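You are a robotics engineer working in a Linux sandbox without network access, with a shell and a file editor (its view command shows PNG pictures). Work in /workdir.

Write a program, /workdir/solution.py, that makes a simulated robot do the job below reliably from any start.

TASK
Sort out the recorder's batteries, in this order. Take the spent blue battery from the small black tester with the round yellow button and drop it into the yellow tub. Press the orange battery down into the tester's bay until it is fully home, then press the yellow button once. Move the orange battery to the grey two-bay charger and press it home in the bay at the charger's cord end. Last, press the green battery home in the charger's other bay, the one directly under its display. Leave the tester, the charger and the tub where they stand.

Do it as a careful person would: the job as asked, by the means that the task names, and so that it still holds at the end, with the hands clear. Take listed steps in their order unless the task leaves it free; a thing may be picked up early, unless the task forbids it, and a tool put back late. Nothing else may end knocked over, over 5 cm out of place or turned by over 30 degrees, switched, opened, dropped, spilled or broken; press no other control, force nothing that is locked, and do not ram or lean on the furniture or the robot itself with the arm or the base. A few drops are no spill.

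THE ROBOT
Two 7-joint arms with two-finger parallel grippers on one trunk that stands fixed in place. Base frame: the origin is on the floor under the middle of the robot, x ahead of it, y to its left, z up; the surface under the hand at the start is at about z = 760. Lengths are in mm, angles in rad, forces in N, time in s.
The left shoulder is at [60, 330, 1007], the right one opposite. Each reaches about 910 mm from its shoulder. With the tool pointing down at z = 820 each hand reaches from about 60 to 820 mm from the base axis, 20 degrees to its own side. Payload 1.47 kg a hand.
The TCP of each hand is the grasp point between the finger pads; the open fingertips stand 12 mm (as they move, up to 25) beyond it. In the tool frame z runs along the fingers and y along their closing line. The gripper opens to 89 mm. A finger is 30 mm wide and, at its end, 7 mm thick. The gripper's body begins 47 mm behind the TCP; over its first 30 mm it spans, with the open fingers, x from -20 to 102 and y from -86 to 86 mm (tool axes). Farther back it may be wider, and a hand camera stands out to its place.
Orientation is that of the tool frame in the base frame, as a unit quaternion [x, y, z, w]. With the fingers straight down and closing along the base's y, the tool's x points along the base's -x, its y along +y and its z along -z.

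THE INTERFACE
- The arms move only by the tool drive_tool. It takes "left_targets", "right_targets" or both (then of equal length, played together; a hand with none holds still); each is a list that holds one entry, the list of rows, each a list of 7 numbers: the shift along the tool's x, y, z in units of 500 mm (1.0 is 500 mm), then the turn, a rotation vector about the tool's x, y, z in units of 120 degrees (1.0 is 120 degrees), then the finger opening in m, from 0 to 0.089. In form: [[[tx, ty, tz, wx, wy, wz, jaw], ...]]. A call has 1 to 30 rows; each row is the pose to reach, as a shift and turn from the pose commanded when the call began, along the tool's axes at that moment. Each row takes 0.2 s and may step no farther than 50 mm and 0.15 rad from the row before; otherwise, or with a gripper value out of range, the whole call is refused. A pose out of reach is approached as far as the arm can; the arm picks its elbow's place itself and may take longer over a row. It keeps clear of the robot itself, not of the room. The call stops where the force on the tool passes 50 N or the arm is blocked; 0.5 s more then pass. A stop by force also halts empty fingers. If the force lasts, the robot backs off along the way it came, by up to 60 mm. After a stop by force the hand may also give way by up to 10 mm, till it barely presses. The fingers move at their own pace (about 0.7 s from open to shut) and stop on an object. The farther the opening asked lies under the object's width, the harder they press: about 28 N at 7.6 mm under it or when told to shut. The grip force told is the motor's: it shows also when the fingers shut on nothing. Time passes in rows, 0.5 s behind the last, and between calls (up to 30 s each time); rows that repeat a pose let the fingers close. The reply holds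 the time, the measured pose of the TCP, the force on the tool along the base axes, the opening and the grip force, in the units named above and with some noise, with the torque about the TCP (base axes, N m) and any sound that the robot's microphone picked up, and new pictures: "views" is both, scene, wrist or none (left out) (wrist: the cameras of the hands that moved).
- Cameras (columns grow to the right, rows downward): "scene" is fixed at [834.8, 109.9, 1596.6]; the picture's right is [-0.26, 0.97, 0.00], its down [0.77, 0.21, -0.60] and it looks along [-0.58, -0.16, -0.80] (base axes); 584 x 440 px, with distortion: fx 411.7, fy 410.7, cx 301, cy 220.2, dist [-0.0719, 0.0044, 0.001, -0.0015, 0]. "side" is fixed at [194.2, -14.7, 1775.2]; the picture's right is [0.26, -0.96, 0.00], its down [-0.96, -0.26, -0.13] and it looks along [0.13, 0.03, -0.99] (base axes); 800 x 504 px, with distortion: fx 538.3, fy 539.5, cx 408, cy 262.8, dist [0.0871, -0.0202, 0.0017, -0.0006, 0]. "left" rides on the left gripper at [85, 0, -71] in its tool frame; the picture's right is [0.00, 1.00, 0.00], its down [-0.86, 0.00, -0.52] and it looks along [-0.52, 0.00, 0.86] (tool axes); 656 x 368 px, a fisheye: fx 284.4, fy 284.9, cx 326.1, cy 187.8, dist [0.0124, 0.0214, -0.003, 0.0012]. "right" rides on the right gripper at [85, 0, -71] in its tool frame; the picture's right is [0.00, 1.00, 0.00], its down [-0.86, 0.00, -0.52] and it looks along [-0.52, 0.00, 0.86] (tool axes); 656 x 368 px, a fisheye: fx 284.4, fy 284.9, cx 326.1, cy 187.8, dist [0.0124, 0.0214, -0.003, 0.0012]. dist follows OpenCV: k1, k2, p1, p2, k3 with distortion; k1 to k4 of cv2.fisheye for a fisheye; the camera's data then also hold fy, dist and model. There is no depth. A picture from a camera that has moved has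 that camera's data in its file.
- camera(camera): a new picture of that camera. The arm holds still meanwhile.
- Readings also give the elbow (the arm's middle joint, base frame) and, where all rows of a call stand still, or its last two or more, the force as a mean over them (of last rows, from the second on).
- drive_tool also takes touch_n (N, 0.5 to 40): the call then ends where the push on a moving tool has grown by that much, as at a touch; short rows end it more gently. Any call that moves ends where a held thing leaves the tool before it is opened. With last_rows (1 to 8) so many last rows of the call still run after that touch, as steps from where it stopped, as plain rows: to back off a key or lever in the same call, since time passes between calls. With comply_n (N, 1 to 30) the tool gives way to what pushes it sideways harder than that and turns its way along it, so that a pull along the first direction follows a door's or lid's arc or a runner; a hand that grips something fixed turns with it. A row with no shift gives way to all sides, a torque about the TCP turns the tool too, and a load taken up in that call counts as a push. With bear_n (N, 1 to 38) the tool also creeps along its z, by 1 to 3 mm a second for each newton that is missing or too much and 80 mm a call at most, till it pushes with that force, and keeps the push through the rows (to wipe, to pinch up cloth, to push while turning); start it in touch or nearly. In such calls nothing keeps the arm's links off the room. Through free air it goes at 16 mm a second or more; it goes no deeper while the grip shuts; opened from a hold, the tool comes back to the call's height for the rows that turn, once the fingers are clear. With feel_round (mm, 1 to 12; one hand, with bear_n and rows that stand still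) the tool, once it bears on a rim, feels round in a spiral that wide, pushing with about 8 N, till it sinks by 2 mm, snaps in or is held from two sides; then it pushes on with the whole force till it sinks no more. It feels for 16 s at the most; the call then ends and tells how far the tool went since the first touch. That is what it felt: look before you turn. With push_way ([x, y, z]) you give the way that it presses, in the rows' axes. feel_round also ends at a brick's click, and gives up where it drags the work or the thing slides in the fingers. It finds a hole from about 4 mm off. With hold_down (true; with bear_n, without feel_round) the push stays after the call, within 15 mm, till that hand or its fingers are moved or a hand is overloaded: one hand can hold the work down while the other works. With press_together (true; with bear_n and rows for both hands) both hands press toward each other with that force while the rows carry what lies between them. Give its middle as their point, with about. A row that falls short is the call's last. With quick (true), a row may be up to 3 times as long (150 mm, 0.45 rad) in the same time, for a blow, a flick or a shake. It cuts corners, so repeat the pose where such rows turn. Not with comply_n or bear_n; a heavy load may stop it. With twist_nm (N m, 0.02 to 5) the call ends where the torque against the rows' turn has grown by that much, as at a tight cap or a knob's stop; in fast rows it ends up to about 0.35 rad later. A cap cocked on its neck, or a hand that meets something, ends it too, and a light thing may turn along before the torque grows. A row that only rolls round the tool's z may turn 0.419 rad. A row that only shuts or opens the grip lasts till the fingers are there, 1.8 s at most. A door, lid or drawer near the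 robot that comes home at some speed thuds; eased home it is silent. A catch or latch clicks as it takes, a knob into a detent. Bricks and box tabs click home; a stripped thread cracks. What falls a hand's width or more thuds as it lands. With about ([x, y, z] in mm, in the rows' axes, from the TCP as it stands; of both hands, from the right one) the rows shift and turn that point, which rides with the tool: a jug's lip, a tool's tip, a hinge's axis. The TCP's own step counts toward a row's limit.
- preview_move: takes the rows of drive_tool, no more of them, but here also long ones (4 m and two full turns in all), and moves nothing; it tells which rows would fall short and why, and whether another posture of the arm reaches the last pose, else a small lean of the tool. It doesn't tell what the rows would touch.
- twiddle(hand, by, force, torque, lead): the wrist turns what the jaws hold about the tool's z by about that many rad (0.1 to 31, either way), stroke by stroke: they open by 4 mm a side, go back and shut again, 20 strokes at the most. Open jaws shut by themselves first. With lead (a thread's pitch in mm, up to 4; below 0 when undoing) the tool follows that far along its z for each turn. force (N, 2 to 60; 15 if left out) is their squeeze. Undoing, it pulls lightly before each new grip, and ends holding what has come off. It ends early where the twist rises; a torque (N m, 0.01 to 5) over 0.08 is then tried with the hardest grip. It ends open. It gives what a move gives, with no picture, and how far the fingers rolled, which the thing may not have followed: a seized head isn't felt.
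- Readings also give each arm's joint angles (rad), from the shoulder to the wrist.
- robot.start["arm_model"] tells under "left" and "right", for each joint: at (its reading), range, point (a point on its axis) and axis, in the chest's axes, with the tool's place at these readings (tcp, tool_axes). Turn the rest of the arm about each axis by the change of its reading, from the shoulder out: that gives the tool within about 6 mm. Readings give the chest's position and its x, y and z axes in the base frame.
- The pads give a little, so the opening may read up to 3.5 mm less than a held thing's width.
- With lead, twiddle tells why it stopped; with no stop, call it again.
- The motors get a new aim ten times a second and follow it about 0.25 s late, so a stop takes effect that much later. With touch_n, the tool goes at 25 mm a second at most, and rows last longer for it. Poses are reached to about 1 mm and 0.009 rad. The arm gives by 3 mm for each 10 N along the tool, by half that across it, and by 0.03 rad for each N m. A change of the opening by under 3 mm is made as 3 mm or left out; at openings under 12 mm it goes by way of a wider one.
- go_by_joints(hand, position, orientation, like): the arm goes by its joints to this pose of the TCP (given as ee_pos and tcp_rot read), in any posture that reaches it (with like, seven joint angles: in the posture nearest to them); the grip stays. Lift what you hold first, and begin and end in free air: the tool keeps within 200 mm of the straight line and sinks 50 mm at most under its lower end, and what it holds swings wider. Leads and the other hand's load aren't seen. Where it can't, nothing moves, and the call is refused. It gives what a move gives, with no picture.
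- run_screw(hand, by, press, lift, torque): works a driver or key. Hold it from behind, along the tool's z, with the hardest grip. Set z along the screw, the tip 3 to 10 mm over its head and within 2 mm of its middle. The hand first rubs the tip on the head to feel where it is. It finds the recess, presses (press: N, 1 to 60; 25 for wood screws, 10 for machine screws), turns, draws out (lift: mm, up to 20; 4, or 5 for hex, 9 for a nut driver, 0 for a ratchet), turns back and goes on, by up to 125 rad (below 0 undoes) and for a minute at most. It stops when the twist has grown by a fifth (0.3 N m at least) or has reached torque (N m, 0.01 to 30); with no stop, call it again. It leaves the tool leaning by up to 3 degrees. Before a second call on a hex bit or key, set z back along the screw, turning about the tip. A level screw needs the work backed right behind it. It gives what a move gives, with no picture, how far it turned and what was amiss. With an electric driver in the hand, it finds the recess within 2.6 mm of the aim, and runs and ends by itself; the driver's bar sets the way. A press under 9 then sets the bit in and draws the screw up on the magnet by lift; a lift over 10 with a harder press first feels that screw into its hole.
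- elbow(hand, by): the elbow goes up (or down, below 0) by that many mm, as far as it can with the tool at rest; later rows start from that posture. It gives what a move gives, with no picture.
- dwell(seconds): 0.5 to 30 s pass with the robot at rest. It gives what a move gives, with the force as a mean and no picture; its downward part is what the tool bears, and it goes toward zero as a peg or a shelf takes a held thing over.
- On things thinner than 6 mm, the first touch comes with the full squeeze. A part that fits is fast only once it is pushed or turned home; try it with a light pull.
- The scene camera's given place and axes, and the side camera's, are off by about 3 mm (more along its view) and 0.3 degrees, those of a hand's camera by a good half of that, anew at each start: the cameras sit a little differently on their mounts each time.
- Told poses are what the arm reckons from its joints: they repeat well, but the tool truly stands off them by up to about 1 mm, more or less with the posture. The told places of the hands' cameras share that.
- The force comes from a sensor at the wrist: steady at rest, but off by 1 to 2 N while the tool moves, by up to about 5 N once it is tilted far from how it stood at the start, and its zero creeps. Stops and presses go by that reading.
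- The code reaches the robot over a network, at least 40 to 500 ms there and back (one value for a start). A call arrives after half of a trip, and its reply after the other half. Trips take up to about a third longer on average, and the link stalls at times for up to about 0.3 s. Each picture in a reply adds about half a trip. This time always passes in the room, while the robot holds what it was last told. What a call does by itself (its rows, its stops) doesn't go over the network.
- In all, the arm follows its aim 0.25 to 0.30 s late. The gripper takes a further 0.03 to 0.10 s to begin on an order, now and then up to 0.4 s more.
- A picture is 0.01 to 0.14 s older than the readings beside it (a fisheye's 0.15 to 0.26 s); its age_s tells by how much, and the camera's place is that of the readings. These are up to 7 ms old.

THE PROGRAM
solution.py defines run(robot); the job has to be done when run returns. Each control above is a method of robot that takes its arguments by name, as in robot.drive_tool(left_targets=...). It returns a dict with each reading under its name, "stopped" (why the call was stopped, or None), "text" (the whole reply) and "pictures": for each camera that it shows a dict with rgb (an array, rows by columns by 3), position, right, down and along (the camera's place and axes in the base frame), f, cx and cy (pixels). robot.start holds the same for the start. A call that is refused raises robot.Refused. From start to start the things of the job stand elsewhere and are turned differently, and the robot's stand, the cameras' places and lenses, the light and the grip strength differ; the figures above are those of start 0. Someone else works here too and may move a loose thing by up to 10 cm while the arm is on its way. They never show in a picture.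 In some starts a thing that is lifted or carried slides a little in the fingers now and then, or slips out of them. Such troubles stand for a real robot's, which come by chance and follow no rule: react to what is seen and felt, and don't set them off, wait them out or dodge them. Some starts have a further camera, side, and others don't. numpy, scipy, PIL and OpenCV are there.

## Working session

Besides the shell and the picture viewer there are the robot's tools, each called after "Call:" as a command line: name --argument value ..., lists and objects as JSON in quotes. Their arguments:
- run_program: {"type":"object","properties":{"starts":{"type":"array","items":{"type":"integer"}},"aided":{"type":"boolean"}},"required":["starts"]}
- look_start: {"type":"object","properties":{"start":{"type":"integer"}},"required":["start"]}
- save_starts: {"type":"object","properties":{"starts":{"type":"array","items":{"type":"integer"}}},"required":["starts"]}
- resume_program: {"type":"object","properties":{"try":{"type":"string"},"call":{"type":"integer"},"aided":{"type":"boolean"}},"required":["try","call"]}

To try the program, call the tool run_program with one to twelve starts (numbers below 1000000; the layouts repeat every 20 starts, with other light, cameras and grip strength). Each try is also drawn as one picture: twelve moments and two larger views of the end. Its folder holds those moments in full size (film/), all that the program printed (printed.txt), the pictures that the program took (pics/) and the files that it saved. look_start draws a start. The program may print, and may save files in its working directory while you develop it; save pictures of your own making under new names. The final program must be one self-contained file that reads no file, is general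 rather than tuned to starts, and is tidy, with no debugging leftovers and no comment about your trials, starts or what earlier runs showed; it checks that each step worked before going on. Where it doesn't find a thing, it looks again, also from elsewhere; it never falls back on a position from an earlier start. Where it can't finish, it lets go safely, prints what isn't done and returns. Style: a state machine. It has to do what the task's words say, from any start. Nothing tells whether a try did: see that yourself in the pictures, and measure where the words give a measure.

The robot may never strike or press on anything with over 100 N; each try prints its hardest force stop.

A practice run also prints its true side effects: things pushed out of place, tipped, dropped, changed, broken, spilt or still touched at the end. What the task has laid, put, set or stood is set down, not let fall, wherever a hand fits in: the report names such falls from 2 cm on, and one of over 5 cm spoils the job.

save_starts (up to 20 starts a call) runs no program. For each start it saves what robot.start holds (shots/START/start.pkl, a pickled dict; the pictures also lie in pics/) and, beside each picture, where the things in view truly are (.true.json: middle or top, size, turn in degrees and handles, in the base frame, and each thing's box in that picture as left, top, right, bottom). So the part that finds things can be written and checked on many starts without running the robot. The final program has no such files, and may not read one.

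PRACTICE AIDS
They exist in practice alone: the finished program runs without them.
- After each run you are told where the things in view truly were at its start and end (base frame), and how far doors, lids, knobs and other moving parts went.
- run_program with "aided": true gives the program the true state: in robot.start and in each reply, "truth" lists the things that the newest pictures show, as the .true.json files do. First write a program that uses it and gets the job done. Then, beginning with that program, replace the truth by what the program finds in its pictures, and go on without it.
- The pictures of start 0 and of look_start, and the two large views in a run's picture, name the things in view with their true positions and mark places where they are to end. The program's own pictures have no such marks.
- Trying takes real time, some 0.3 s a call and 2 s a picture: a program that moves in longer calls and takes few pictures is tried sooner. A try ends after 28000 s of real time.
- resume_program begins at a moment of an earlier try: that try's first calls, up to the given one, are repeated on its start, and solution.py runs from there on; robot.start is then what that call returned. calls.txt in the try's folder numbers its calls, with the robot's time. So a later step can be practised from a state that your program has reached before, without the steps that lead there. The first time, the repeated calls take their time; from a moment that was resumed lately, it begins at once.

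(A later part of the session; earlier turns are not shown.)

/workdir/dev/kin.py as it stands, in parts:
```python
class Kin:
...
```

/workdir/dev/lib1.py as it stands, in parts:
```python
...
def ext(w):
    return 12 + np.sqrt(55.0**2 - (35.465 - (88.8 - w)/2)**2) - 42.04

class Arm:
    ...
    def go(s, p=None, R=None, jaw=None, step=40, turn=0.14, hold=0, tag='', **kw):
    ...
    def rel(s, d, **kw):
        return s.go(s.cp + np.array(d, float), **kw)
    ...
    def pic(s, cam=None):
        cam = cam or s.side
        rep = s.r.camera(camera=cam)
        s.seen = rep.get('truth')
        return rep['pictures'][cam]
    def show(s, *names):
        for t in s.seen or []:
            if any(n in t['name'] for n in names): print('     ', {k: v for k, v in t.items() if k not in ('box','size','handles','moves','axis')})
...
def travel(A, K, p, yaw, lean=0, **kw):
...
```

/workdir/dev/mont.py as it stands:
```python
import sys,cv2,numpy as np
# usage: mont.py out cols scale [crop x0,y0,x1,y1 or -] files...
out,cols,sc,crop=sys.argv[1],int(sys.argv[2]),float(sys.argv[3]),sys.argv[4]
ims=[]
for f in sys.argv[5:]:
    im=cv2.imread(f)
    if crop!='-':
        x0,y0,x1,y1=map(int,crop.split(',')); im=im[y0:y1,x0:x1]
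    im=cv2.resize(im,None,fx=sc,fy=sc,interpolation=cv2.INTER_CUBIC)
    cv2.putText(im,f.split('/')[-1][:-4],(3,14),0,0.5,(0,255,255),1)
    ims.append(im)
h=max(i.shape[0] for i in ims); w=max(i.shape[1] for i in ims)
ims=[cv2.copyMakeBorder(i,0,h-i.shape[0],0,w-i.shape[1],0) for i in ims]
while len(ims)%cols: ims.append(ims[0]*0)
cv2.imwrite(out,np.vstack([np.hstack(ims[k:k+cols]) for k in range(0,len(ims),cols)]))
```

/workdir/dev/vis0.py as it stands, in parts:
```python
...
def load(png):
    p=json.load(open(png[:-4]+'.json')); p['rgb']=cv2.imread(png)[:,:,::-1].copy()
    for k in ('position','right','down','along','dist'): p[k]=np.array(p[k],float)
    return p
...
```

Call:
resume_program --try "005_start0" --call 25 --aided true

```text
start 0: the program ran to its end; ended at 118 s after 56 calls; force stops 0; side effects: cell is still touched; picture: runs/007_start0/film.png
truly, at the start (base frame, mm): alkaline battery middle [519.0, -90.0, 779.0], turned 90.0 degrees; used battery tub middle [295.0, -41.0, 803.0], turned 96.0 degrees; rechargeable battery middle [438.0, -125.0, 767.0], turned 150.0 degrees; tester bay top [519.0, -90.0, 771.0], turned 90.0 degrees; test key middle [549.0, -69.0, 781.0], slid to -0.0 (shut 0.0, open 1.0); rear charger bay top [437.0, 48.0, 777.0], turned 94.0 degrees; rechargeable battery middle [585.0, 117.0, 767.0], turned -24.0 degrees; front charger bay top [459.0, 50.0, 777.0], turned 94.0 degrees; battery charger plug middle [287.0, 112.0, 828.0], turned 90.0 degrees; card backup drive plug middle [287.0, 208.0, 828.0], turned 90.0 degrees; battery charger cord middle [344.0, 81.0, 768.0]; card backup drive cord middle [350.0, 232.0, 768.0]; battery charger middle [465.0, 50.0, 773.0], turned 94.0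 degrees; copy key middle [504.0, 248.0, 792.0], slid to -0.0 (shut 0.0, open 1.0); card backup drive middle [480.0, 250.0, 776.0], turned 85.0 degrees; headphones middle [371.0, -250.0, 800.0], turned 90.0 degrees
truly, at the end (base frame, mm): alkaline battery middle [295.0, -41.0, 771.0], turned 90.0 degrees; used battery tub middle [295.0, -41.0, 803.0], turned 96.0 degrees; rechargeable battery middle [519.0, -91.0, 789.0], turned 90.0 degrees; tester bay top [519.0, -90.0, 771.0], turned 90.0 degrees; test key middle [549.0, -69.0, 781.0], slid to -0.0 (shut 0.0, open 1.0); rear charger bay top [437.0, 48.0, 777.0], turned 94.0 degrees; rechargeable battery middle [585.0, 117.0, 767.0], turned -24.0 degrees; front charger bay top [459.0, 50.0, 777.0], turned 94.0 degrees; battery tester middle [540.0, -90.0, 770.0], turned 90.0 degrees; battery charger middle [465.0, 50.0, 773.0], turned 94.0 degrees; headphones middle [371.0, -250.0, 800.0], turned 90.0 degrees; battery charger cord middle [344.0, 81.0, 768.0]; memory card middle [599.0, 167.0, 761.0], turned 102.0 degrees; rail mount middle [810.0, 80.0, 792.0], turned 90.0 degrees; card backup drive plug middle [287.0, 208.0, 828.0], turned 90.0 degrees; battery charger plug middle [287.0, 112.0, 828.0], turned 90.0 degrees
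truly, parts that move: test key slides from 0 (shut) to 1 (open) mm: -0 at the start, -0 to 1.2 on the way, -0 at the end; copy key slides from 0 (shut) to 1 (open) mm: -0 at the start, -0 to -0 on the way, -0 at the end
n right cmd [556.5 -69.5 802.4] at [557.2 -69.1 805.1] er [-0.    -0.002 -0.   ] F [-0.6  0.1  6.2] T [-0.12, 0.09, 0.02] w 0.0 g 22.1 stop  []
      {'name': 'test key', 'centre': [553.0, -67.0, 780.0], 'now': 1.2, 'shut_open': [0.0, 1.0]}
[100.3]  right cmd [549. -69. 830.] at [548.9 -68.8 829.8] er [0. 0. 0.] F [0.  0.4 0.5] T [-0.07, -0.01, 0.01] w 0.0 g 22.5 stop  []
[101.8]  right cmd [519.  -90.4 830. ] at [518.4 -90.  829.8] er [-0.    -0.004 -0.   ] F [0.2 0.5 0.9] T [-0.07, 0.03, 0.01] w 58.1 g 0.1 stop  []
[104.8]  right cmd [519.  -90.4 803.4] at [518.9 -90.6 803.4] er [ 0.     0.    -0.002] F [0.2 0.6 0.3] T [-0.1, 0.04, 0.01] w 58.1 g 0.0 stop  []
[106.5] shut right cmd [519.  -90.4 803.4] at [519.6 -90.5 804. ] er [-0.    -0.002 -0.002] F [0.1 0.  3.1] T [0.03, 0.04, 0.01] w 50.3 g 27.5 stop  []
[107.9] lift right cmd [519.  -90.4 804.9] at [519.5 -90.4 804.8] er [-0.    -0.002 -0.002] F [ 0.3  0.6 -0.3] T [-0.09, 0.04, 0.0] w 50.3 g 27.5 stop  []
[109.3] lift right cmd [519.  -90.4 806.4] at [519.2 -90.8 806.2] er [-0.    -0.002 -0.002] F [ 0.6  0.6 -0.5] T [-0.09, 0.08, 0.0] w 50.3 g 27.7 stop  []
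[110.7] lift right cmd [519.  -90.4 807.9] at [519.  -90.8 808.1] er [-0.    -0.002 -0.002] F [0.5 0.4 0.1] T [-0.06, 0.07, 0.01] w 50.3 g 27.7 stop  []
[112.1] lift right cmd [519.  -90.4 809.4] at [519.  -90.8 809.2] er [-0.    -0.002 -0.002] F [ 0.4 -0.2  0. ] T [0.02, 0.06, 0.01] w 50.3 g 27.7 stop  []
[113.5] lift right cmd [519.  -90.4 810.9] at [518.9 -90.8 811. ] er [-0.    -0.002 -0.002] F [0.1 0.3 0. ] T [-0.06, 0.01, 0.0] w 50.3 g 27.5 stop  []
[114.9] lift right cmd [519.  -90.4 812.4] at [518.9 -90.8 812. ] er [-0.    -0.002 -0.002] F [0.3 0.2 0.2] T [-0.03, 0.04, 0.0] w 50.3 g 27.8 stop  []
[116.3] lift right cmd [519.  -90.4 813.9] at [518.8 -90.9 813.9] er [-0.    -0.002 -0.002] F [ 0.1  0.7 -0.1] T [-0.12, 0.02, 0.0] w 50.3 g 27.6 stop  []
[117.8] lift right cmd [519.  -90.4 815.4] at [518.8 -91.  814.8] er [-0.    -0.002 -0.002] F [ 0.1  0.2 -0.1] T [-0.05, 0.02, 0.0] w 50.3 g 27.3 stop  []
      {'name': 'rechargeable battery', 'centre': [519.0, -91.0, 789.0], 'yaw': 90.0, 'tilt': 11, 'foot_top_z': [781.0, 798.0]}
      {'name': 'tester bay', 'top': [519.0, -90.0, 771.0], 'yaw': 90.0}
      {'name': 'rechargeable battery', 'centre': [585.0, 117.0, 767.0], 'yaw': -24.0, 'tilt': 0, 'foot_top_z': [760.0, 774.0]}
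      {'name': 'battery tester', 'centre': [540.0, -90.0, 770.0], 'yaw': 90.0, 'tilt': 0, 'foot_top_z': [760.0, 781.0]}
```

```bash
cd /workdir; D=$(ls -d runs/* | tail -1); echo $D; cat $D/printed.txt | cut -c1-250;  P=$D/pics; ls $P/*.png
```

```text
runs/007_start0
[41.1]  right cmd [519.  -90.4 813. ] at [519.1 -90.3 813.3] er [0. 0. 0.] F [0.2 0.1 0.1] T [-0.04, 0.04, 0.0] w 50.3 g 27.6 stop  []
[44.2] in right cmd [519.  -90.4 800. ] at [519.6 -90.3 803.8] er [0. 0. 0.] F [0.4 0.7 0. ] T [-0.11, 0.02, 0.02] w 50.3 g 27.6 stop stopped in row 12 (right hand): the force on the tool changed by as mu []
      {'name': 'rechargeable battery', 'centre': [519.0, -90.0, 783.0], 'yaw': 90.0, 'tilt': 0, 'foot_top_z': [776.0, 790.0]}
      {'name': 'tester bay', 'top': [519.0, -90.0, 771.0], 'yaw': 90.0}
      {'name': 'rechargeable battery', 'centre': [585.0, 117.0, 767.0], 'yaw': -24.0, 'tilt': 0, 'foot_top_z': [760.0, 774.0]}
      {'name': 'battery tester', 'centre': [540.0, -90.0, 770.0], 'yaw': 90.0, 'tilt': 0, 'foot_top_z': [760.0, 781.0]}
[45.6]  right cmd [519.6 -90.3 804.8] at [519.6 -90.6 804.7] er [0. 0. 0.] F [-0.2  0.4 -0.1] T [-0.08, -0.02, 0.01] w 50.3 g 27.8 stop  []
[47.5] open right cmd [519.6 -90.3 804.8] at [519.7 -90.5 804.7] er [0. 0. 0.] F [-0.2  0.5  0.3] T [-0.09, -0.02, 0.0] w 56.2 g 0.0 stop  []
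      {'name': 'rechargeable battery', 'centre': [520.0, -90.0, 779.0], 'yaw': 90.0, 'tilt': 6, 'foot_top_z': [771.0, 786.0]}
      {'name': 'rechargeable battery', 'centre': [585.0, 117.0, 767.0], 'yaw': -24.0, 'tilt': 0, 'foot_top_z': [760.0, 774.0]}
[48.9]  right cmd [519.  -90.4 830. ] at [518.2 -90.7 829.5] er [0. 0. 0.] F [0.  0.5 0. ] T [-0.08, 0.01, 0.0] w 56.2 g 0.1 stop  []
[50.3]  right cmd [519.  -90.4 830. ] at [518.5 -90.7 830.2] er [0. 0. 0.] F [0.  0.4 0.3] T [-0.08, 0.0, 0.01] w 20.4 g 0.0 stop  []
      {'name': 'rechargeable battery', 'centre': [520.0, -90.0, 779.0], 'yaw': 90.0, 'tilt': 6, 'foot_top_z': [771.0, 786.0]}
      {'name': 'rechargeable battery', 'centre': [585.0, 117.0, 767.0], 'yaw': -24.0, 'tilt': 0, 'foot_top_z': [760.0, 774.0]}
[55.8] top right cmd [519.  -90.4 800. ] at [519.2 -90.4 810.4] er [0. 0. 0.] F [0.3 0.1 1.2] T [-0.04, 0.03, 0.01] w 20.4 g 0.1 stop stopped in row 22 (right hand): the force on the tool changed by as mu []
[57.5] down right cmd [519.2 -90.4 808.9] at [519.2 -90.4 810.4] er [0. 0. 0.] F [0.5 0.6 3. ] T [-0.1, 0.02, 0.0] w 20.4 g 0.0 stop  []
[59.1] down right cmd [519.2 -90.4 807.4] at [519.2 -90.3 810.3] er [ 0.    -0.004 -0.   ] F [0.2 0.4 6.2] T [-0.18, 0.04, 0.01] w 20.4 g 0.2 stop  []
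[60.6] down right cmd [519.2 -90.4 805.9] at [519.2 -90.3 810.3] er [ 0.    -0.004 -0.   ] F [-0.8 -0.1  8.3] T [-0.18, 0.04, 0.01] w 20.4 g 0.2 stop  []
[62.2] down right cmd [519.2 -90.4 804.4] at [519.5 -90.2 810.3] er [ 0.    -0.004 -0.002] F [-1.9 -1.1 11.7] T [-0.16, 0.1, 0.0] w 20.4 g 0.1 stop  []
[63.9] down right cmd [519.2 -90.4 802.9] at [519.6 -90.1 810.3] er [ 0.    -0.002 -0.002] F [-3.5 -1.7 14. ] T [-0.2, 0.13, 0.0] w 20.4 g 0.4 stop  []
[65.5] down right cmd [519.2 -90.4 801.4] at [520.6 -89.7 810.5] er [ 0.    -0.006 -0.002] F [-3.4 -1.8 16.8] T [-0.2, 0.13, 0.0] w 20.7 g 1.2 stop  []
[67.1] down right cmd [519.2 -90.4 799.9] at [520.6 -89.6 810.5] er [ 0.    -0.004 -0.002] F [-4.3 -2.6 19.1] T [-0.22, 0.17, 0.01] w 20.7 g 1.3 stop  []
[69.2] down right cmd [519.2 -90.4 798.4] at [522.2 -90.  809.8] er [-0.002 -0.008 -0.008] F [-3.4 -3.2 21.7] T [-0.29, 0.2, 0.08] w 20.7 g 2.2 stop  []
[70.8] down right cmd [519.2 -90.4 796.9] at [522.2 -90.  809.8] er [-0.002 -0.008 -0.008] F [-3.4 -2.5 23.2] T [-0.27, 0.15, 0.04] w 20.7 g 1.5 stop  []
[72.4] down right cmd [519.2 -90.4 795.4] at [522.3 -89.9 809.8] er [-0.002 -0.008 -0.008] F [-4.5 -2.9 25.4] T [-0.28, 0.15, 0.03] w 20.7 g 2.4 stop  []
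[74.7] down right cmd [519.2 -90.4 793.9] at [522.6 -89.4 810. ] er [ 0.006 -0.01  -0.008] F [-8.2 -3.6 31.4] T [-0.28, 0.33, -0.01] w 20.0 g 8.8 stop  []
[76.3] down right cmd [519.2 -90.4 792.4] at [522.7 -89.3 810.2] er [ 0.002 -0.012 -0.006] F [-7.2 -4.4 31.5] T [-0.35, 0.25, -0.08] w 16.6 g 1.6 stop  []
      {'name': 'rechargeable battery', 'centre': [523.0, -88.0, 778.0], 'yaw': 90.0, 'tilt': 11, 'foot_top_z': [770.0, 787.0]}
      {'name': 'tester bay', 'top': [522.0, -88.0, 771.0], 'yaw': 90.0}
      {'name': 'rechargeable battery', 'centre': [585.0, 117.0, 767.0], 'yaw': -24.0, 'tilt': 0, 'foot_top_z': [760.0, 774.0]}
      {'name': 'battery tester', 'centre': [543.0, -88.0, 770.0], 'yaw': 90.0, 'tilt': 0, 'foot_top_z': [760.0, 781.0]}
[78.2]  right cmd [519.  -90.4 830. ] at [518.1 -91.2 830.2] er [ 0.004 -0.002 -0.006] F [0.1 0.1 0.4] T [-0.04, 0.03, 0.01] w 20.0 g 0.0 stop  []
      {'name': 'rechargeable battery', 'centre': [521.0, -88.0, 779.0], 'yaw': 90.0, 'tilt': 9, 'foot_top_z': [770.0, 787.0]}
      {'name': 'tester bay', 'top': [522.0, -88.0, 771.0], 'yaw': 90.0}
      {'name': 'rechargeable battery', 'centre': [585.0, 117.0, 767.0], 'yaw': -24.0, 'tilt': 0, 'foot_top_z': [760.0, 774.0]}
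      {'name': 'battery tester', 'centre': [543.0, -88.0, 770.0], 'yaw': 90.0, 'tilt': 0, 'foot_top_z': [760.0, 781.0]}
[79.6]  right cmd [549. -69. 830.] at [548.4 -68.8 830.4] er [ 0.002 -0.002 -0.006] F [ 0.4 -0.2  0.6] T [0.02, 0.04, 0.02] w 0.0 g 21.8 stop  []
[81.0]  right cmd [557. -69. 830.] at [556.7 -69.2 830.3] er [ 0.004 -0.002 -0.006] F [0.1 0.3 0.1] T [-0.06, 0.02, 0.0] w 0.0 g 21.4 stop  []
[87.0] key right cmd [557. -69. 800.] at [556.5 -69.5 806.6] er [0. 0. 0.] F [0.6 0.2 1.3] T [-0.04, 0.07, 0.01] w 0.0 g 22.0 stop stopped in row 24 (right hand): the force on the tool changed by as mu []
[88.6] down right cmd [556.5 -69.5 805.9] at [556.6 -69.4 806.2] er [0. 0. 0.] F [0.4 0.4 2.3] T [-0.08, 0.06, 0.0] w 0.0 g 22.0 stop  []
      {'name': 'test key', 'centre': [552.0, -67.0, 781.0], 'now': 0.4, 'shut_open': [0.0, 1.0]}
[90.6] down right cmd [556.5 -69.5 805.2] at [556.8 -69.5 805.7] er [0. 0. 0.] F [0.3 0.5 2.7] T [-0.09, 0.05, 0.02] w 0.0 g 21.9 stop  ['heard: click']
      {'name': 'test key', 'centre': [552.0, -67.0, 780.0], 'now': 0.9, 'shut_open': [0.0, 1.0]}
[92.6] down right cmd [556.5 -69.5 804.5] at [556.8 -69.5 805.3] er [0. 0. 0.] F [0.2 0.3 3. ] T [-0.08, 0.05, 0.0] w 0.0 g 21.6 stop  []
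      {'name': 'test key', 'centre': [552.0, -67.0, 780.0], 'now': 1.2, 'shut_open': [0.0, 1.0]}
[94.7] down right cmd [556.5 -69.5 803.8] at [556.8 -69.5 805.3] er [0. 0. 0.] F [-0.1  0.5  3.5] T [-0.12, 0.06, 0.01] w 0.0 g 22.3 stop  []
      {'name': 'test key', 'centre': [552.0, -67.0, 780.0], 'now': 1.2, 'shut_open': [0.0, 1.0]}
[96.7] down right cmd [556.5 -69.5 803.1] at [556.8 -69.5 805.3] er [0. 0. 0.] F [-0.8  0.1  5.3] T [-0.15, 0.11, 0.02] w 0.0 g 22.3 stop  []
      {'name': 'test key', 'centre': [552.0, -67.0, 780.0], 'now': 1.2, 'shut_open': [0.0, 1.0]}
[98.7] down right cmd [556.5 -69.5 802.4] at [557.2 -69.1 805.1] er [-0.    -0.002 -0.   ] F [-0.6  0.1  6.2] T [-0.12, 0.09, 0.02] w 0.0 g 22.1 stop  []
      {'name': 'test key', 'centre': [553.0, -67.0, 780.0], 'now': 1.2, 'shut_open': [0.0, 1.0]}
[100.3]  right cmd [549. -69. 830.] at [548.9 -68.8 829.8] er [0. 0. 0.] F [0.  0.4 0.5] T [-0.07, -0.01, 0.01] w 0.0 g 22.5 stop  []
[101.8]  right cmd [519.  -90.4 830. ] at [518.4 -90.  829.8] er [-0.    -0.004 -0.   ] F [0.2 0.5 0.9] T [-0.07, 0.03, 0.01] w 58.1 g 0.1 stop  []
[104.8]  right cmd [519.  -90.4 803.4] at [518.9 -90.6 803.4] er [ 0.     0.    -0.002] F [0.2 0.6 0.3] T [-0.1, 0.04, 0.01] w 58.1 g 0.0 stop  []
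[106.5] shut right cmd [519.  -90.4 803.4] at [519.6 -90.5 804. ] er [-0.    -0.002 -0.002] F [0.1 0.  3.1] T [0.03, 0.04, 0.01] w 50.3 g 27.5 stop  []
[107.9] lift right cmd [519.  -90.4 804.9] at [519.5 -90.4 804.8] er [-0.    -0.002 -0.002] F [ 0.3  0.6 -0.3] T [-0.09, 0.04, 0.0] w 50.3 g 27.5 stop  []
[109.3] lift right cmd [519.  -90.4 806.4] at [519.2 -90.8 806.2] er [-0.    -0.002 -0.002] F [ 0.6  0.6 -0.5] T [-0.09, 0.08, 0.0] w 50.3 g 27.7 stop  []
[110.7] lift right cmd [519.  -90.4 807.9] at [519.  -90.8 808.1] er [-0.    -0.002 -0.002] F [0.5 0.4 0.1] T [-0.06, 0.07, 0.01] w 50.3 g 27.7 stop  []
[112.1] lift right cmd [519.  -90.4 809.4] at [519.  -90.8 809.2] er [-0.    -0.002 -0.002] F [ 0.4 -0.2  0. ] T [0.02, 0.06, 0.01] w 50.3 g 27.7 stop  []
[113.5] lift right cmd [519.  -90.4 810.9] at [518.9 -90.8 811. ] er [-0.    -0.002 -0.002] F [0.1 0.3 0. ] T [-0.06, 0.01, 0.0] w 50.3 g 27.5 stop  []
[114.9] lift right cmd [519.  -90.4 812.4] at [518.9 -90.8 812. ] er [-0.    -0.002 -0.002] F [0.3 0.2 0.2] T [-0.03, 0.04, 0.0] w 50.3 g 27.8 stop  []
[116.3] lift right cmd [519.  -90.4 813.9] at [518.8 -90.9 813.9] er [-0.    -0.002 -0.002] F [ 0.1  0.7 -0.1] T [-0.12, 0.02, 0.0] w 50.3 g 27.6 stop  []
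[117.8] lift right cmd [519.  -90.4 815.4] at [518.8 -91.  814.8] er [-0.    -0.002 -0.002] F [ 0.1  0.2 -0.1] T [-0.05, 0.02, 0.0] w 50.3 g 27.3 stop  []
      {'name': 'rechargeable battery', 'centre': [519.0, -91.0, 789.0], 'yaw': 90.0, 'tilt': 11, 'foot_top_z': [781.0, 798.0]}
      {'name': 'tester bay', 'top': [519.0, -90.0, 771.0], 'yaw': 90.0}
      {'name': 'rechargeable battery', 'centre': [585.0, 117.0, 767.0], 'yaw': -24.0, 'tilt': 0, 'foot_top_z': [760.0, 774.0]}
      {'name': 'battery tester', 'centre': [540.0, -90.0, 770.0], 'yaw': 90.0, 'tilt': 0, 'foot_top_z': [760.0, 781.0]}
runs/007_start0/pics/037_right.png
runs/007_start0/pics/040_right.png
runs/007_start0/pics/044_right.png
runs/007_start0/pics/062_right.png
runs/007_start0/pics/064_right.png
runs/007_start0/pics/066_right.png
runs/007_start0/pics/072_right.png
runs/007_start0/pics/074_right.png
runs/007_start0/pics/077_right.png
runs/007_start0/pics/079_right.png
runs/007_start0/pics/081_right.png
runs/007_start0/pics/084_right.png
runs/007_start0/pics/086_right.png
runs/007_start0/pics/088_right.png
runs/007_start0/pics/102_right.png
```

```bash
cd /workdir; P=runs/007_start0/pics; python3 dev/mont.py v/a.png 4 1.5 180,60,480,330 $P/037_right.png $P/040_right.png $P/044_right.png $P/064_right.png $P/074_right.png $P/086_right.png $P/088_right.png $P/102_right.png
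```

```text
(no output)
```

View /workdir/v/a.png

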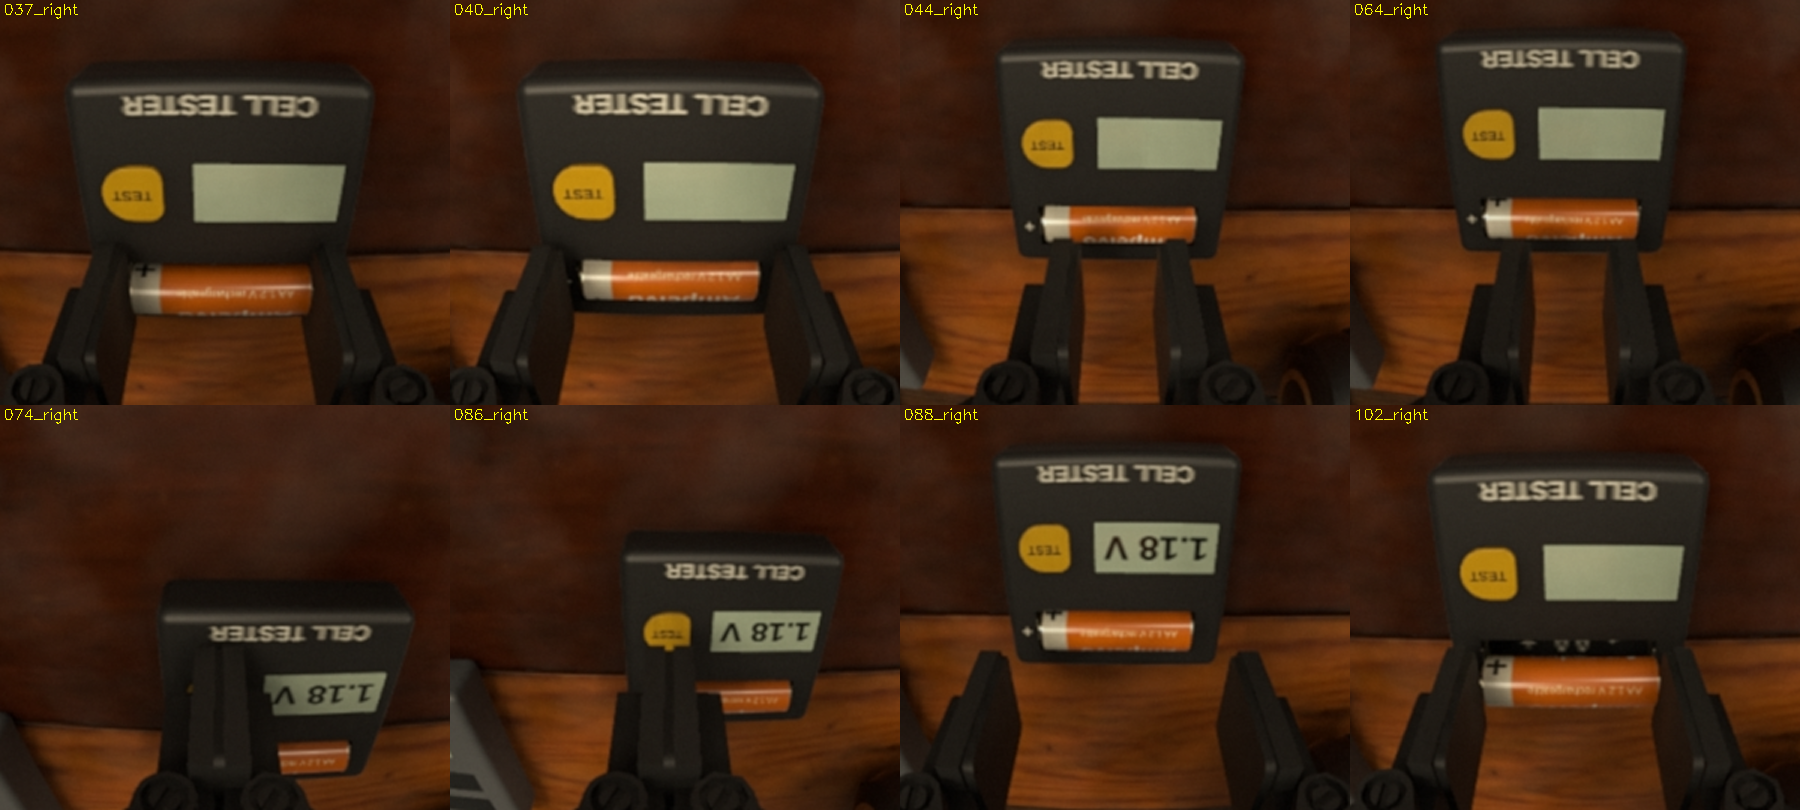

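```bash
cd /workdir; tail -3 runs/007_start0/calls.txt; cat > dev/e6.py <<'E'
def insert(A, c, yaw, ztouch):
    a = np.radians(yaw); u = np.array([np.cos(a), np.sin(a), 0])
    for d in (0, 0.9, -0.9, 1.8, -1.8):
        p = np.array([c[0], c[1], ztouch+4]) + d*u
        A.go(p, hold=2)
        A.go(p - [0,0,16], step=1, touch_n=2.5, tag=f'in {d}')
        if A.pos[2] < ztouch - 2: break
    A.pic(); A.show('rech', 'charger b')
    A.go(jaw=56, hold=3, tag='open'); A.pic(); A.show('rech')
    A.go([c[0], c[1], 836]); A.go(jaw=0); A.pic(); A.show('rech')
    A.go([c[0], c[1], 806], step=1, touch_n=2.5, tag='top')
    A.go(hold=10, bear_n=12, tag='bear'); 
    A.go(hold=10, bear_n=25, tag='bear'); 
    A.pic(); A.show('rech', 'battery charger')
    A.go([c[0], c[1], 850]); A.pic(); A.show('rech', 'battery charger')
def run(robot):
    R = Arm(robot, 'right'); R.jaw = 0; L = Arm(robot, 'left')
    K = Kin(pickle.load(open('/workdir/shots/0/start.pkl','rb')), 'right') if 'arm_model' not in robot.start else Kin(robot.start, 'right')
    KL = Kin(pickle.load(open('/workdir/shots/0/start.pkl','rb')), 'left') if 'arm_model' not in robot.start else Kin(robot.start, 'left')
    R.rel([0,0,40])
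    travel(R, K, [437, 48, 855], 184); R.pic()
    insert(R, [436.6, 48], 94, 819)
    R.go([437, 48, 950]); R.go([350, -300, 1050])
    travel(L, KL, [585, 117, 900], -24+90, jaw=66)
    L.go([585, 117, 830]); L.pic()
    L.go([585, 117, 767+ext(50)], touch_n=3, step=5)
    L.go(jaw=0, tag='shut'); L.pic(); L.show('rech')
    L.rel([0,0,65])
    travel(L, KL, [459, 50, 855], 184); L.pic()
    insert(L, [459.4, 49.6], 94, 816.5)
E
cat dev/lib1.py dev/kin.py dev/e6.py > solution.py
```

```text
79 116.3 s drive_tool
80 117.8 s drive_tool
81 118.0 s camera
```

Call:
resume_program --try "007_start0" --call 81 --aided true

```text
start 0: the program ran to its end; ended at 190 s after 42 calls; force stops 0; side effects: none; picture: runs/008_start0/film.png
truly, at the start (base frame, mm): alkaline battery middle [519.0, -90.0, 779.0], turned 90.0 degrees; used battery tub middle [295.0, -41.0, 803.0], turned 96.0 degrees; rechargeable battery middle [438.0, -125.0, 767.0], turned 150.0 degrees; tester bay top [519.0, -90.0, 771.0], turned 90.0 degrees; test key middle [549.0, -69.0, 781.0], slid to -0.0 (shut 0.0, open 1.0); rear charger bay top [437.0, 48.0, 777.0], turned 94.0 degrees; rechargeable battery middle [585.0, 117.0, 767.0], turned -24.0 degrees; front charger bay top [459.0, 50.0, 777.0], turned 94.0 degrees; battery charger plug middle [287.0, 112.0, 828.0], turned 90.0 degrees; card backup drive plug middle [287.0, 208.0, 828.0], turned 90.0 degrees; battery charger cord middle [344.0, 81.0, 768.0]; card backup drive cord middle [350.0, 232.0, 768.0]; battery charger middle [465.0, 50.0, 773.0], turned 94.0 degrees; copy key middle [504.0, 248.0, 792.0], slid to -0.0 (shut 0.0, open 1.0); card backup drive middle [480.0, 250.0, 776.0], turned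 85.0 degrees; headphones middle [371.0, -250.0, 800.0], turned 90.0 degrees
truly, at the end (base frame, mm): alkaline battery middle [295.0, -41.0, 771.0], turned 90.0 degrees; used battery tub middle [295.0, -41.0, 803.0], turned 96.0 degrees; rechargeable battery middle [437.0, 48.0, 785.0], turned 94.0 degrees; tester bay top [519.0, -90.0, 771.0], turned 90.0 degrees; test key middle [549.0, -69.0, 781.0], slid to -0.0 (shut 0.0, open 1.0); rear charger bay top [437.0, 47.0, 777.0], turned 94.0 degrees; rechargeable battery middle [459.0, 50.0, 785.0], turned 94.0 degrees; front charger bay top [459.0, 49.0, 777.0], turned 94.0 degrees; battery charger middle [465.0, 49.0, 773.0], turned 94.0 degrees; battery charger cord middle [344.0, 81.0, 768.0]; battery charger plug middle [287.0, 112.0, 828.0], turned 90.0 degrees; battery tester middle [540.0, -90.0, 770.0], turned 90.0 degrees; memory card middle [599.0, 167.0, 761.0], turned 102.0 degrees; copy key middle [504.0, 248.0, 792.0], slid to -0.0 (shut 0.0, open 1.0); card backup drive middle [480.0, 250.0, 776.0], turned 85.0 degrees; card backup drive cord middle [350.0, 232.0, 768.0]
truly, parts that move: test key slides from 0 (shut) to 1 (open) mm: -0 at the start, -0 to 1.2 on the way, -0 at the end; copy key slides from 0 (shut) to 1 (open) mm: -0 at the start, -0 to -0 on the way, -0 at the end
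9.5  49.4 836. ] er [0. 0. 0.] F [ 0.1 -0.3 -0.3] T [0.05, 0.01, 0.01] w 56.2 g 0.0 stop  []
[176.2]  left cmd [459.4  49.6 836. ] at [459.2  49.1 836.3] er [0. 0. 0.] F [ 0.2 -0.4 -0.1] T [0.05, 0.02, 0.0] w 0.0 g 20.0 stop  []
      {'name': 'rechargeable battery', 'centre': [436.0, 49.0, 785.0], 'yaw': 94.0, 'tilt': 11, 'foot_top_z': [776.0, 793.0]}
      {'name': 'rechargeable battery', 'centre': [458.0, 51.0, 785.0], 'yaw': 94.0, 'tilt': 11, 'foot_top_z': [776.0, 793.0]}
[181.8] top left cmd [459.4  49.6 806. ] at [459.4  49.6 815.9] er [0. 0. 0.] F [ 0.2 -0.5  0.2] T [0.05, 0.02, 0.01] w 0.0 g 20.7 stop stopped in row 22 (left hand): the force on the tool changed by as muc []
[184.8] bear left cmd [459.4  49.6 815.9] at [462.2  49.4 815.9] er [0. 0. 0.] F [-0.3  2.4 12. ] T [0.12, 0.04, -0.01] w 0.0 g 22.4 stop  []
[187.8] bear left cmd [462.2  49.4 815.9] at [463.4  48.6 815.9] er [0. 0. 0.] F [-4.8  5.4 25.2] T [0.22, 0.18, -0.02] w 0.0 g 22.5 stop  []
      {'name': 'rechargeable battery', 'centre': [437.0, 48.0, 785.0], 'yaw': 94.0, 'tilt': 11, 'foot_top_z': [776.0, 793.0]}
      {'name': 'rechargeable battery', 'centre': [460.0, 49.0, 785.0], 'yaw': 94.0, 'tilt': 1, 'foot_top_z': [777.0, 792.0]}
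      {'name': 'battery charger', 'centre': [466.0, 49.0, 773.0], 'yaw': 94.0, 'tilt': 0, 'foot_top_z': [760.0, 787.0]}
      {'name': 'battery charger cord', 'centre': [344.0, 81.0, 768.0], 'corners': [[295.0, 109.0, 785.0], [413.0, 46.0, 769.0], [413.0, 46.0, 769.0], [298.0, 112.0, 798.0]], 'top_z': 798.0}
      {'name': 'battery charger plug', 'centre': [287.0, 112.0, 828.0], 'yaw': 90.0, 'tilt': 90, 'foot_top_z': [808.0, 848.0]}
[189.2]  left cmd [459.4  49.6 850. ] at [455.4  50.8 836.1] er [ 0.008  0.006 -0.002] F [ 0.4 -0.2 -0.4] T [0.02, 0.07, 0.0] w 0.0 g 19.2 stop  []
      {'name': 'rechargeable battery', 'centre': [437.0, 48.0, 785.0], 'yaw': 94.0, 'tilt': 10, 'foot_top_z': [776.0, 793.0]}
      {'name': 'rechargeable battery', 'centre': [459.0, 50.0, 785.0], 'yaw': 94.0, 'tilt': 11, 'foot_top_z': [776.0, 793.0]}
      {'name': 'battery charger', 'centre': [465.0, 49.0, 773.0], 'yaw': 94.0, 'tilt': 0, 'foot_top_z': [760.0, 787.0]}
      {'name': 'battery charger cord', 'centre': [344.0, 81.0, 768.0], 'corners': [[295.0, 109.0, 785.0], [413.0, 46.0, 769.0], [413.0, 46.0, 769.0], [298.0, 112.0, 798.0]], 'top_z': 798.0}
      {'name': 'battery charger plug', 'centre': [287.0, 112.0, 828.0], 'yaw': 90.0, 'tilt': 90, 'foot_top_z': [808.0, 848.0]}
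```

```bash
cd /workdir; D=$(ls -d runs/* | tail -1); echo $D; cat $D/printed.txt | grep -v "plug\|cord" | cut -c1-230;  P=$D/pics; ls $P/*.png | tr '\n' ' '; python3 dev/mont.py v/a.png 5 1.25 180,30,480,330 $(ls $P/*.png)
```

```text
runs/008_start0
[119.2]  right cmd [518.6 -91.  855.1] at [518.2 -90.4 855.5] er [0. 0. 0.] F [0.3 0.6 0. ] T [-0.09, 0.04, 0.01] w 50.3 g 28.0 stop  []
[121.0]  right cmd [437.  48. 855.] at [437.3  48.6 854.2] er [-0.008  0.004  0.002] F [ 0.5 -0.1  0. ] T [0.01, 0.06, 0.0] w 50.3 g 28.1 stop  []
   q [1.169, 0.377, -0.419, 1.923, 0.192, 0.887, 0.585]
[122.8]  right cmd [436.6  48.  823. ] at [436.5  48.4 822.4] er [-0.006  0.006  0.002] F [ 0.2  0.3 -0.1] T [-0.04, 0.03, 0.0] w 50.3 g 27.6 stop  []
[126.6] in 0 right cmd [436.6  48.  807. ] at [436.5  49.  810.3] er [0. 0. 0.] F [ 0.2  0.3 -0.1] T [-0.07, 0.02, 0.01] w 50.3 g 27.8 stop stopped in row 15 (right hand): the force on the tool changed by as mu []
      {'name': 'rechargeable battery', 'centre': [436.0, 49.0, 785.0], 'yaw': 94.0, 'tilt': 11, 'foot_top_z': [776.0, 793.0]}
      {'name': 'rear charger bay', 'top': [437.0, 48.0, 777.0], 'yaw': 94.0}
      {'name': 'rechargeable battery', 'centre': [585.0, 117.0, 767.0], 'yaw': -24.0, 'tilt': 0, 'foot_top_z': [760.0, 774.0]}
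      {'name': 'front charger bay', 'top': [459.0, 50.0, 777.0], 'yaw': 94.0}
[128.8] open right cmd [436.5  49.  810.3] at [436.6  48.  810.1] er [0. 0. 0.] F [0.5 0.5 0.3] T [-0.08, 0.06, 0.01] w 56.2 g 0.1 stop  []
      {'name': 'rechargeable battery', 'centre': [436.0, 49.0, 785.0], 'yaw': 94.0, 'tilt': 11, 'foot_top_z': [776.0, 793.0]}
      {'name': 'rechargeable battery', 'centre': [585.0, 117.0, 767.0], 'yaw': -24.0, 'tilt': 0, 'foot_top_z': [760.0, 774.0]}
[130.2]  right cmd [436.6  48.  836. ] at [436.5  47.1 835.3] er [0. 0. 0.] F [0.5 0.2 0.3] T [-0.03, 0.08, 0.01] w 56.2 g 0.0 stop  []
[131.6]  right cmd [436.6  48.  836. ] at [436.7  47.4 835.6] er [0. 0. 0.] F [0.4 0.5 0.3] T [-0.08, 0.05, 0.0] w 0.0 g 22.9 stop  []
      {'name': 'rechargeable battery', 'centre': [436.0, 49.0, 785.0], 'yaw': 94.0, 'tilt': 11, 'foot_top_z': [776.0, 793.0]}
      {'name': 'rechargeable battery', 'centre': [585.0, 117.0, 767.0], 'yaw': -24.0, 'tilt': 0, 'foot_top_z': [760.0, 774.0]}
[137.5] top right cmd [436.6  48.  806. ] at [436.9  47.8 815.7] er [0. 0. 0.] F [0.3 0.2 0.4] T [-0.03, 0.04, 0.0] w 0.0 g 22.4 stop stopped in row 23 (right hand): the force on the tool changed by as mu []
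[140.5] bear right cmd [436.9  47.8 815.7] at [438.2  47.8 815.8] er [0. 0. 0.] F [-1.3 -3.1 12.3] T [-0.11, 0.11, 0.04] w 0.0 g 22.0 stop  []
[143.5] bear right cmd [438.2  47.8 815.8] at [439.8  47.8 815.7] er [0. 0. 0.] F [-5. -7. 25.] T [-0.23, 0.18, -0.01] w 0.0 g 22.6 stop  []
      {'name': 'rechargeable battery', 'centre': [437.0, 49.0, 785.0], 'yaw': 94.0, 'tilt': 0, 'foot_top_z': [777.0, 792.0]}
      {'name': 'rechargeable battery', 'centre': [585.0, 117.0, 767.0], 'yaw': -24.0, 'tilt': 0, 'foot_top_z': [760.0, 774.0]}
      {'name': 'battery charger', 'centre': [465.0, 50.0, 773.0], 'yaw': 94.0, 'tilt': 0, 'foot_top_z': [760.0, 787.0]}
[145.0]  right cmd [436.6  48.  850. ] at [433.1  47.8 836.2] er [-0.004  0.004  0.004] F [ 0.4  0.6 -0.1] T [-0.09, 0.05, 0.01] w 0.0 g 22.6 stop  []
      {'name': 'rechargeable battery', 'centre': [436.0, 49.0, 785.0], 'yaw': 94.0, 'tilt': 11, 'foot_top_z': [776.0, 793.0]}
      {'name': 'rechargeable battery', 'centre': [585.0, 117.0, 767.0], 'yaw': -24.0, 'tilt': 0, 'foot_top_z': [760.0, 774.0]}
      {'name': 'battery charger', 'centre': [465.0, 50.0, 773.0], 'yaw': 94.0, 'tilt': 0, 'foot_top_z': [760.0, 787.0]}
[146.8]  right cmd [437.  48. 950.] at [433.6  47.4 935.8] er [-0.006  0.004  0.004] F [ 0.   0.4 -0.1] T [-0.06, 0.01, -0.01] w 0.0 g 22.8 stop  []
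[150.4]  right cmd [ 350. -300. 1050.] at [ 349.9 -298.8 1037.8] er [-0.006  0.004  0.004] F [ 0.3  0.8 -0.2] T [-0.12, 0.03, 0.0] w 0.0 g 23.0 stop  []
[153.3]  left cmd [585. 117. 900.] at [584.7 116.9 899.7] er [ 0.002  0.001 -0.001] F [-0.4 -1.1 -0.3] T [0.12, -0.07, 0.01] w 65.9 g 0.1 stop  []
   q [0.6, 0.393, -0.248, 1.737, 0.11, 1.028, -1.677]
[154.8]  left cmd [585. 117. 830.] at [585.  117.2 829.4] er [-0.001  0.002 -0.001] F [ 0.  -0.4 -0.1] T [0.06, 0.01, 0.02] w 65.9 g 0.1 stop  []
[158.6]  left cmd [585.  117.  789.6] at [584.5 118.  789.5] er [-0.001  0.002 -0.001] F [ 0.  -0.3 -0.2] T [0.04, -0.01, 0.0] w 65.9 g 0.1 stop  []
[160.3] shut left cmd [585.  117.  789.6] at [584.5 117.9 789.6] er [-0.001  0.002 -0.001] F [-0.2 -0.3 -0.1] T [0.05, -0.02, 0.0] w 50.3 g 28.1 stop  []
      {'name': 'rechargeable battery', 'centre': [436.0, 49.0, 785.0], 'yaw': 94.0, 'tilt': 11, 'foot_top_z': [776.0, 793.0]}
      {'name': 'rechargeable battery', 'centre': [584.0, 117.0, 767.0], 'yaw': -24.0, 'tilt': 0, 'foot_top_z': [760.0, 774.0]}
[162.1]  left cmd [585.  117.  854.6] at [584.6 118.2 854.9] er [-0.001  0.002 -0.001] F [ 0.3 -0.4 -0.2] T [0.04, 0.03, 0.0] w 50.3 g 28.0 stop  []
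[165.8]  left cmd [459.  50. 855.] at [457.9  51.1 854.9] er [ 0.    -0.004 -0.002] F [ 0.2 -0.4 -0.6] T [0.05, 0.04, 0.01] w 50.3 g 27.7 stop  []
   q [1.103, 0.227, -0.506, 2.138, 0.148, 0.806, 0.574]
[167.7]  left cmd [459.4  49.6 820.5] at [459.2  51.4 820.4] er [ 0.    -0.004 -0.004] F [ 0.2 -0.4 -0.4] T [0.06, 0.03, 0.01] w 50.3 g 27.7 stop  []
[171.2] in 0 left cmd [459.4  49.6 804.5] at [458.8  50.8 809.9] er [0. 0. 0.] F [ 0.  -0.2  0.3] T [0.04, 0.02, 0.02] w 50.3 g 27.5 stop stopped in row 14 (left hand): the force on the tool changed by as muc []
      {'name': 'rechargeable battery', 'centre': [436.0, 49.0, 785.0], 'yaw': 94.0, 'tilt': 11, 'foot_top_z': [776.0, 793.0]}
      {'name': 'rear charger bay', 'top': [437.0, 48.0, 777.0], 'yaw': 94.0}
      {'name': 'rechargeable battery', 'centre': [459.0, 51.0, 786.0], 'yaw': 94.0, 'tilt': 0, 'foot_top_z': [779.0, 793.0]}
      {'name': 'front charger bay', 'top': [459.0, 50.0, 777.0], 'yaw': 94.0}
[173.4] open left cmd [458.8  50.8 809.9] at [458.8  50.8 809.9] er [0. 0. 0.] F [ 0.2 -0.3 -0.1] T [0.03, 0.01, 0.01] w 56.2 g 0.1 stop  []
      {'name': 'rechargeable battery', 'centre': [436.0, 49.0, 785.0], 'yaw': 94.0, 'tilt': 11, 'foot_top_z': [776.0, 793.0]}
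      {'name': 'rechargeable battery', 'centre': [458.0, 51.0, 785.0], 'yaw': 94.0, 'tilt': 11, 'foot_top_z': [776.0, 793.0]}
[174.8]  left cmd [459.4  49.6 836. ] at [459.5  49.4 836. ] er [0. 0. 0.] F [ 0.1 -0.3 -0.3] T [0.05, 0.01, 0.01] w 56.2 g 0.0 stop  []
[176.2]  left cmd [459.4  49.6 836. ] at [459.2  49.1 836.3] er [0. 0. 0.] F [ 0.2 -0.4 -0.1] T [0.05, 0.02, 0.0] w 0.0 g 20.0 stop  []
      {'name': 'rechargeable battery', 'centre': [436.0, 49.0, 785.0], 'yaw': 94.0, 'tilt': 11, 'foot_top_z': [776.0, 793.0]}
      {'name': 'rechargeable battery', 'centre': [458.0, 51.0, 785.0], 'yaw': 94.0, 'tilt': 11, 'foot_top_z': [776.0, 793.0]}
[181.8] top left cmd [459.4  49.6 806. ] at [459.4  49.6 815.9] er [0. 0. 0.] F [ 0.2 -0.5  0.2] T [0.05, 0.02, 0.01] w 0.0 g 20.7 stop stopped in row 22 (left hand): the force on the tool changed by as muc []
[184.8] bear left cmd [459.4  49.6 815.9] at [462.2  49.4 815.9] er [0. 0. 0.] F [-0.3  2.4 12. ] T [0.12, 0.04, -0.01] w 0.0 g 22.4 stop  []
[187.8] bear left cmd [462.2  49.4 815.9] at [463.4  48.6 815.9] er [0. 0. 0.] F [-4.8  5.4 25.2] T [0.22, 0.18, -0.02] w 0.0 g 22.5 stop  []
      {'name': 'rechargeable battery', 'centre': [437.0, 48.0, 785.0], 'yaw': 94.0, 'tilt': 11, 'foot_top_z': [776.0, 793.0]}
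      {'name': 'rechargeable battery', 'centre': [460.0, 49.0, 785.0], 'yaw': 94.0, 'tilt': 1, 'foot_top_z': [777.0, 792.0]}
      {'name': 'battery charger', 'centre': [466.0, 49.0, 773.0], 'yaw': 94.0, 'tilt': 0, 'foot_top_z': [760.0, 787.0]}
[189.2]  left cmd [459.4  49.6 850. ] at [455.4  50.8 836.1] er [ 0.008  0.006 -0.002] F [ 0.4 -0.2 -0.4] T [0.02, 0.07, 0.0] w 0.0 g 19.2 stop  []
      {'name': 'rechargeable battery', 'centre': [437.0, 48.0, 785.0], 'yaw': 94.0, 'tilt': 10, 'foot_top_z': [776.0, 793.0]}
      {'name': 'rechargeable battery', 'centre': [459.0, 50.0, 785.0], 'yaw': 94.0, 'tilt': 11, 'foot_top_z': [776.0, 793.0]}
      {'name': 'battery charger', 'centre': [465.0, 49.0, 773.0], 'yaw': 94.0, 'tilt': 0, 'foot_top_z': [760.0, 787.0]}
runs/008_start0/pics/103_right.png runs/008_start0/pics/106_right.png runs/008_start0/pics/110_right.png runs/008_start0/pics/112_right.png runs/008_start0/pics/115_right.png runs/008_start0/pics/120_right.png runs/008_start0/pics/123_right.png runs/008_start0/pics/129_left.png runs/008_start0/pics/132_left.png runs/008_start0/pics/136_left.png runs/008_start0/pics/140_left.png runs/008_start0/pics/142_left.png runs/008_start0/pics/145_left.png runs/008_start0/pics/150_left.png runs/008_start0/pics/152_left.png 
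```

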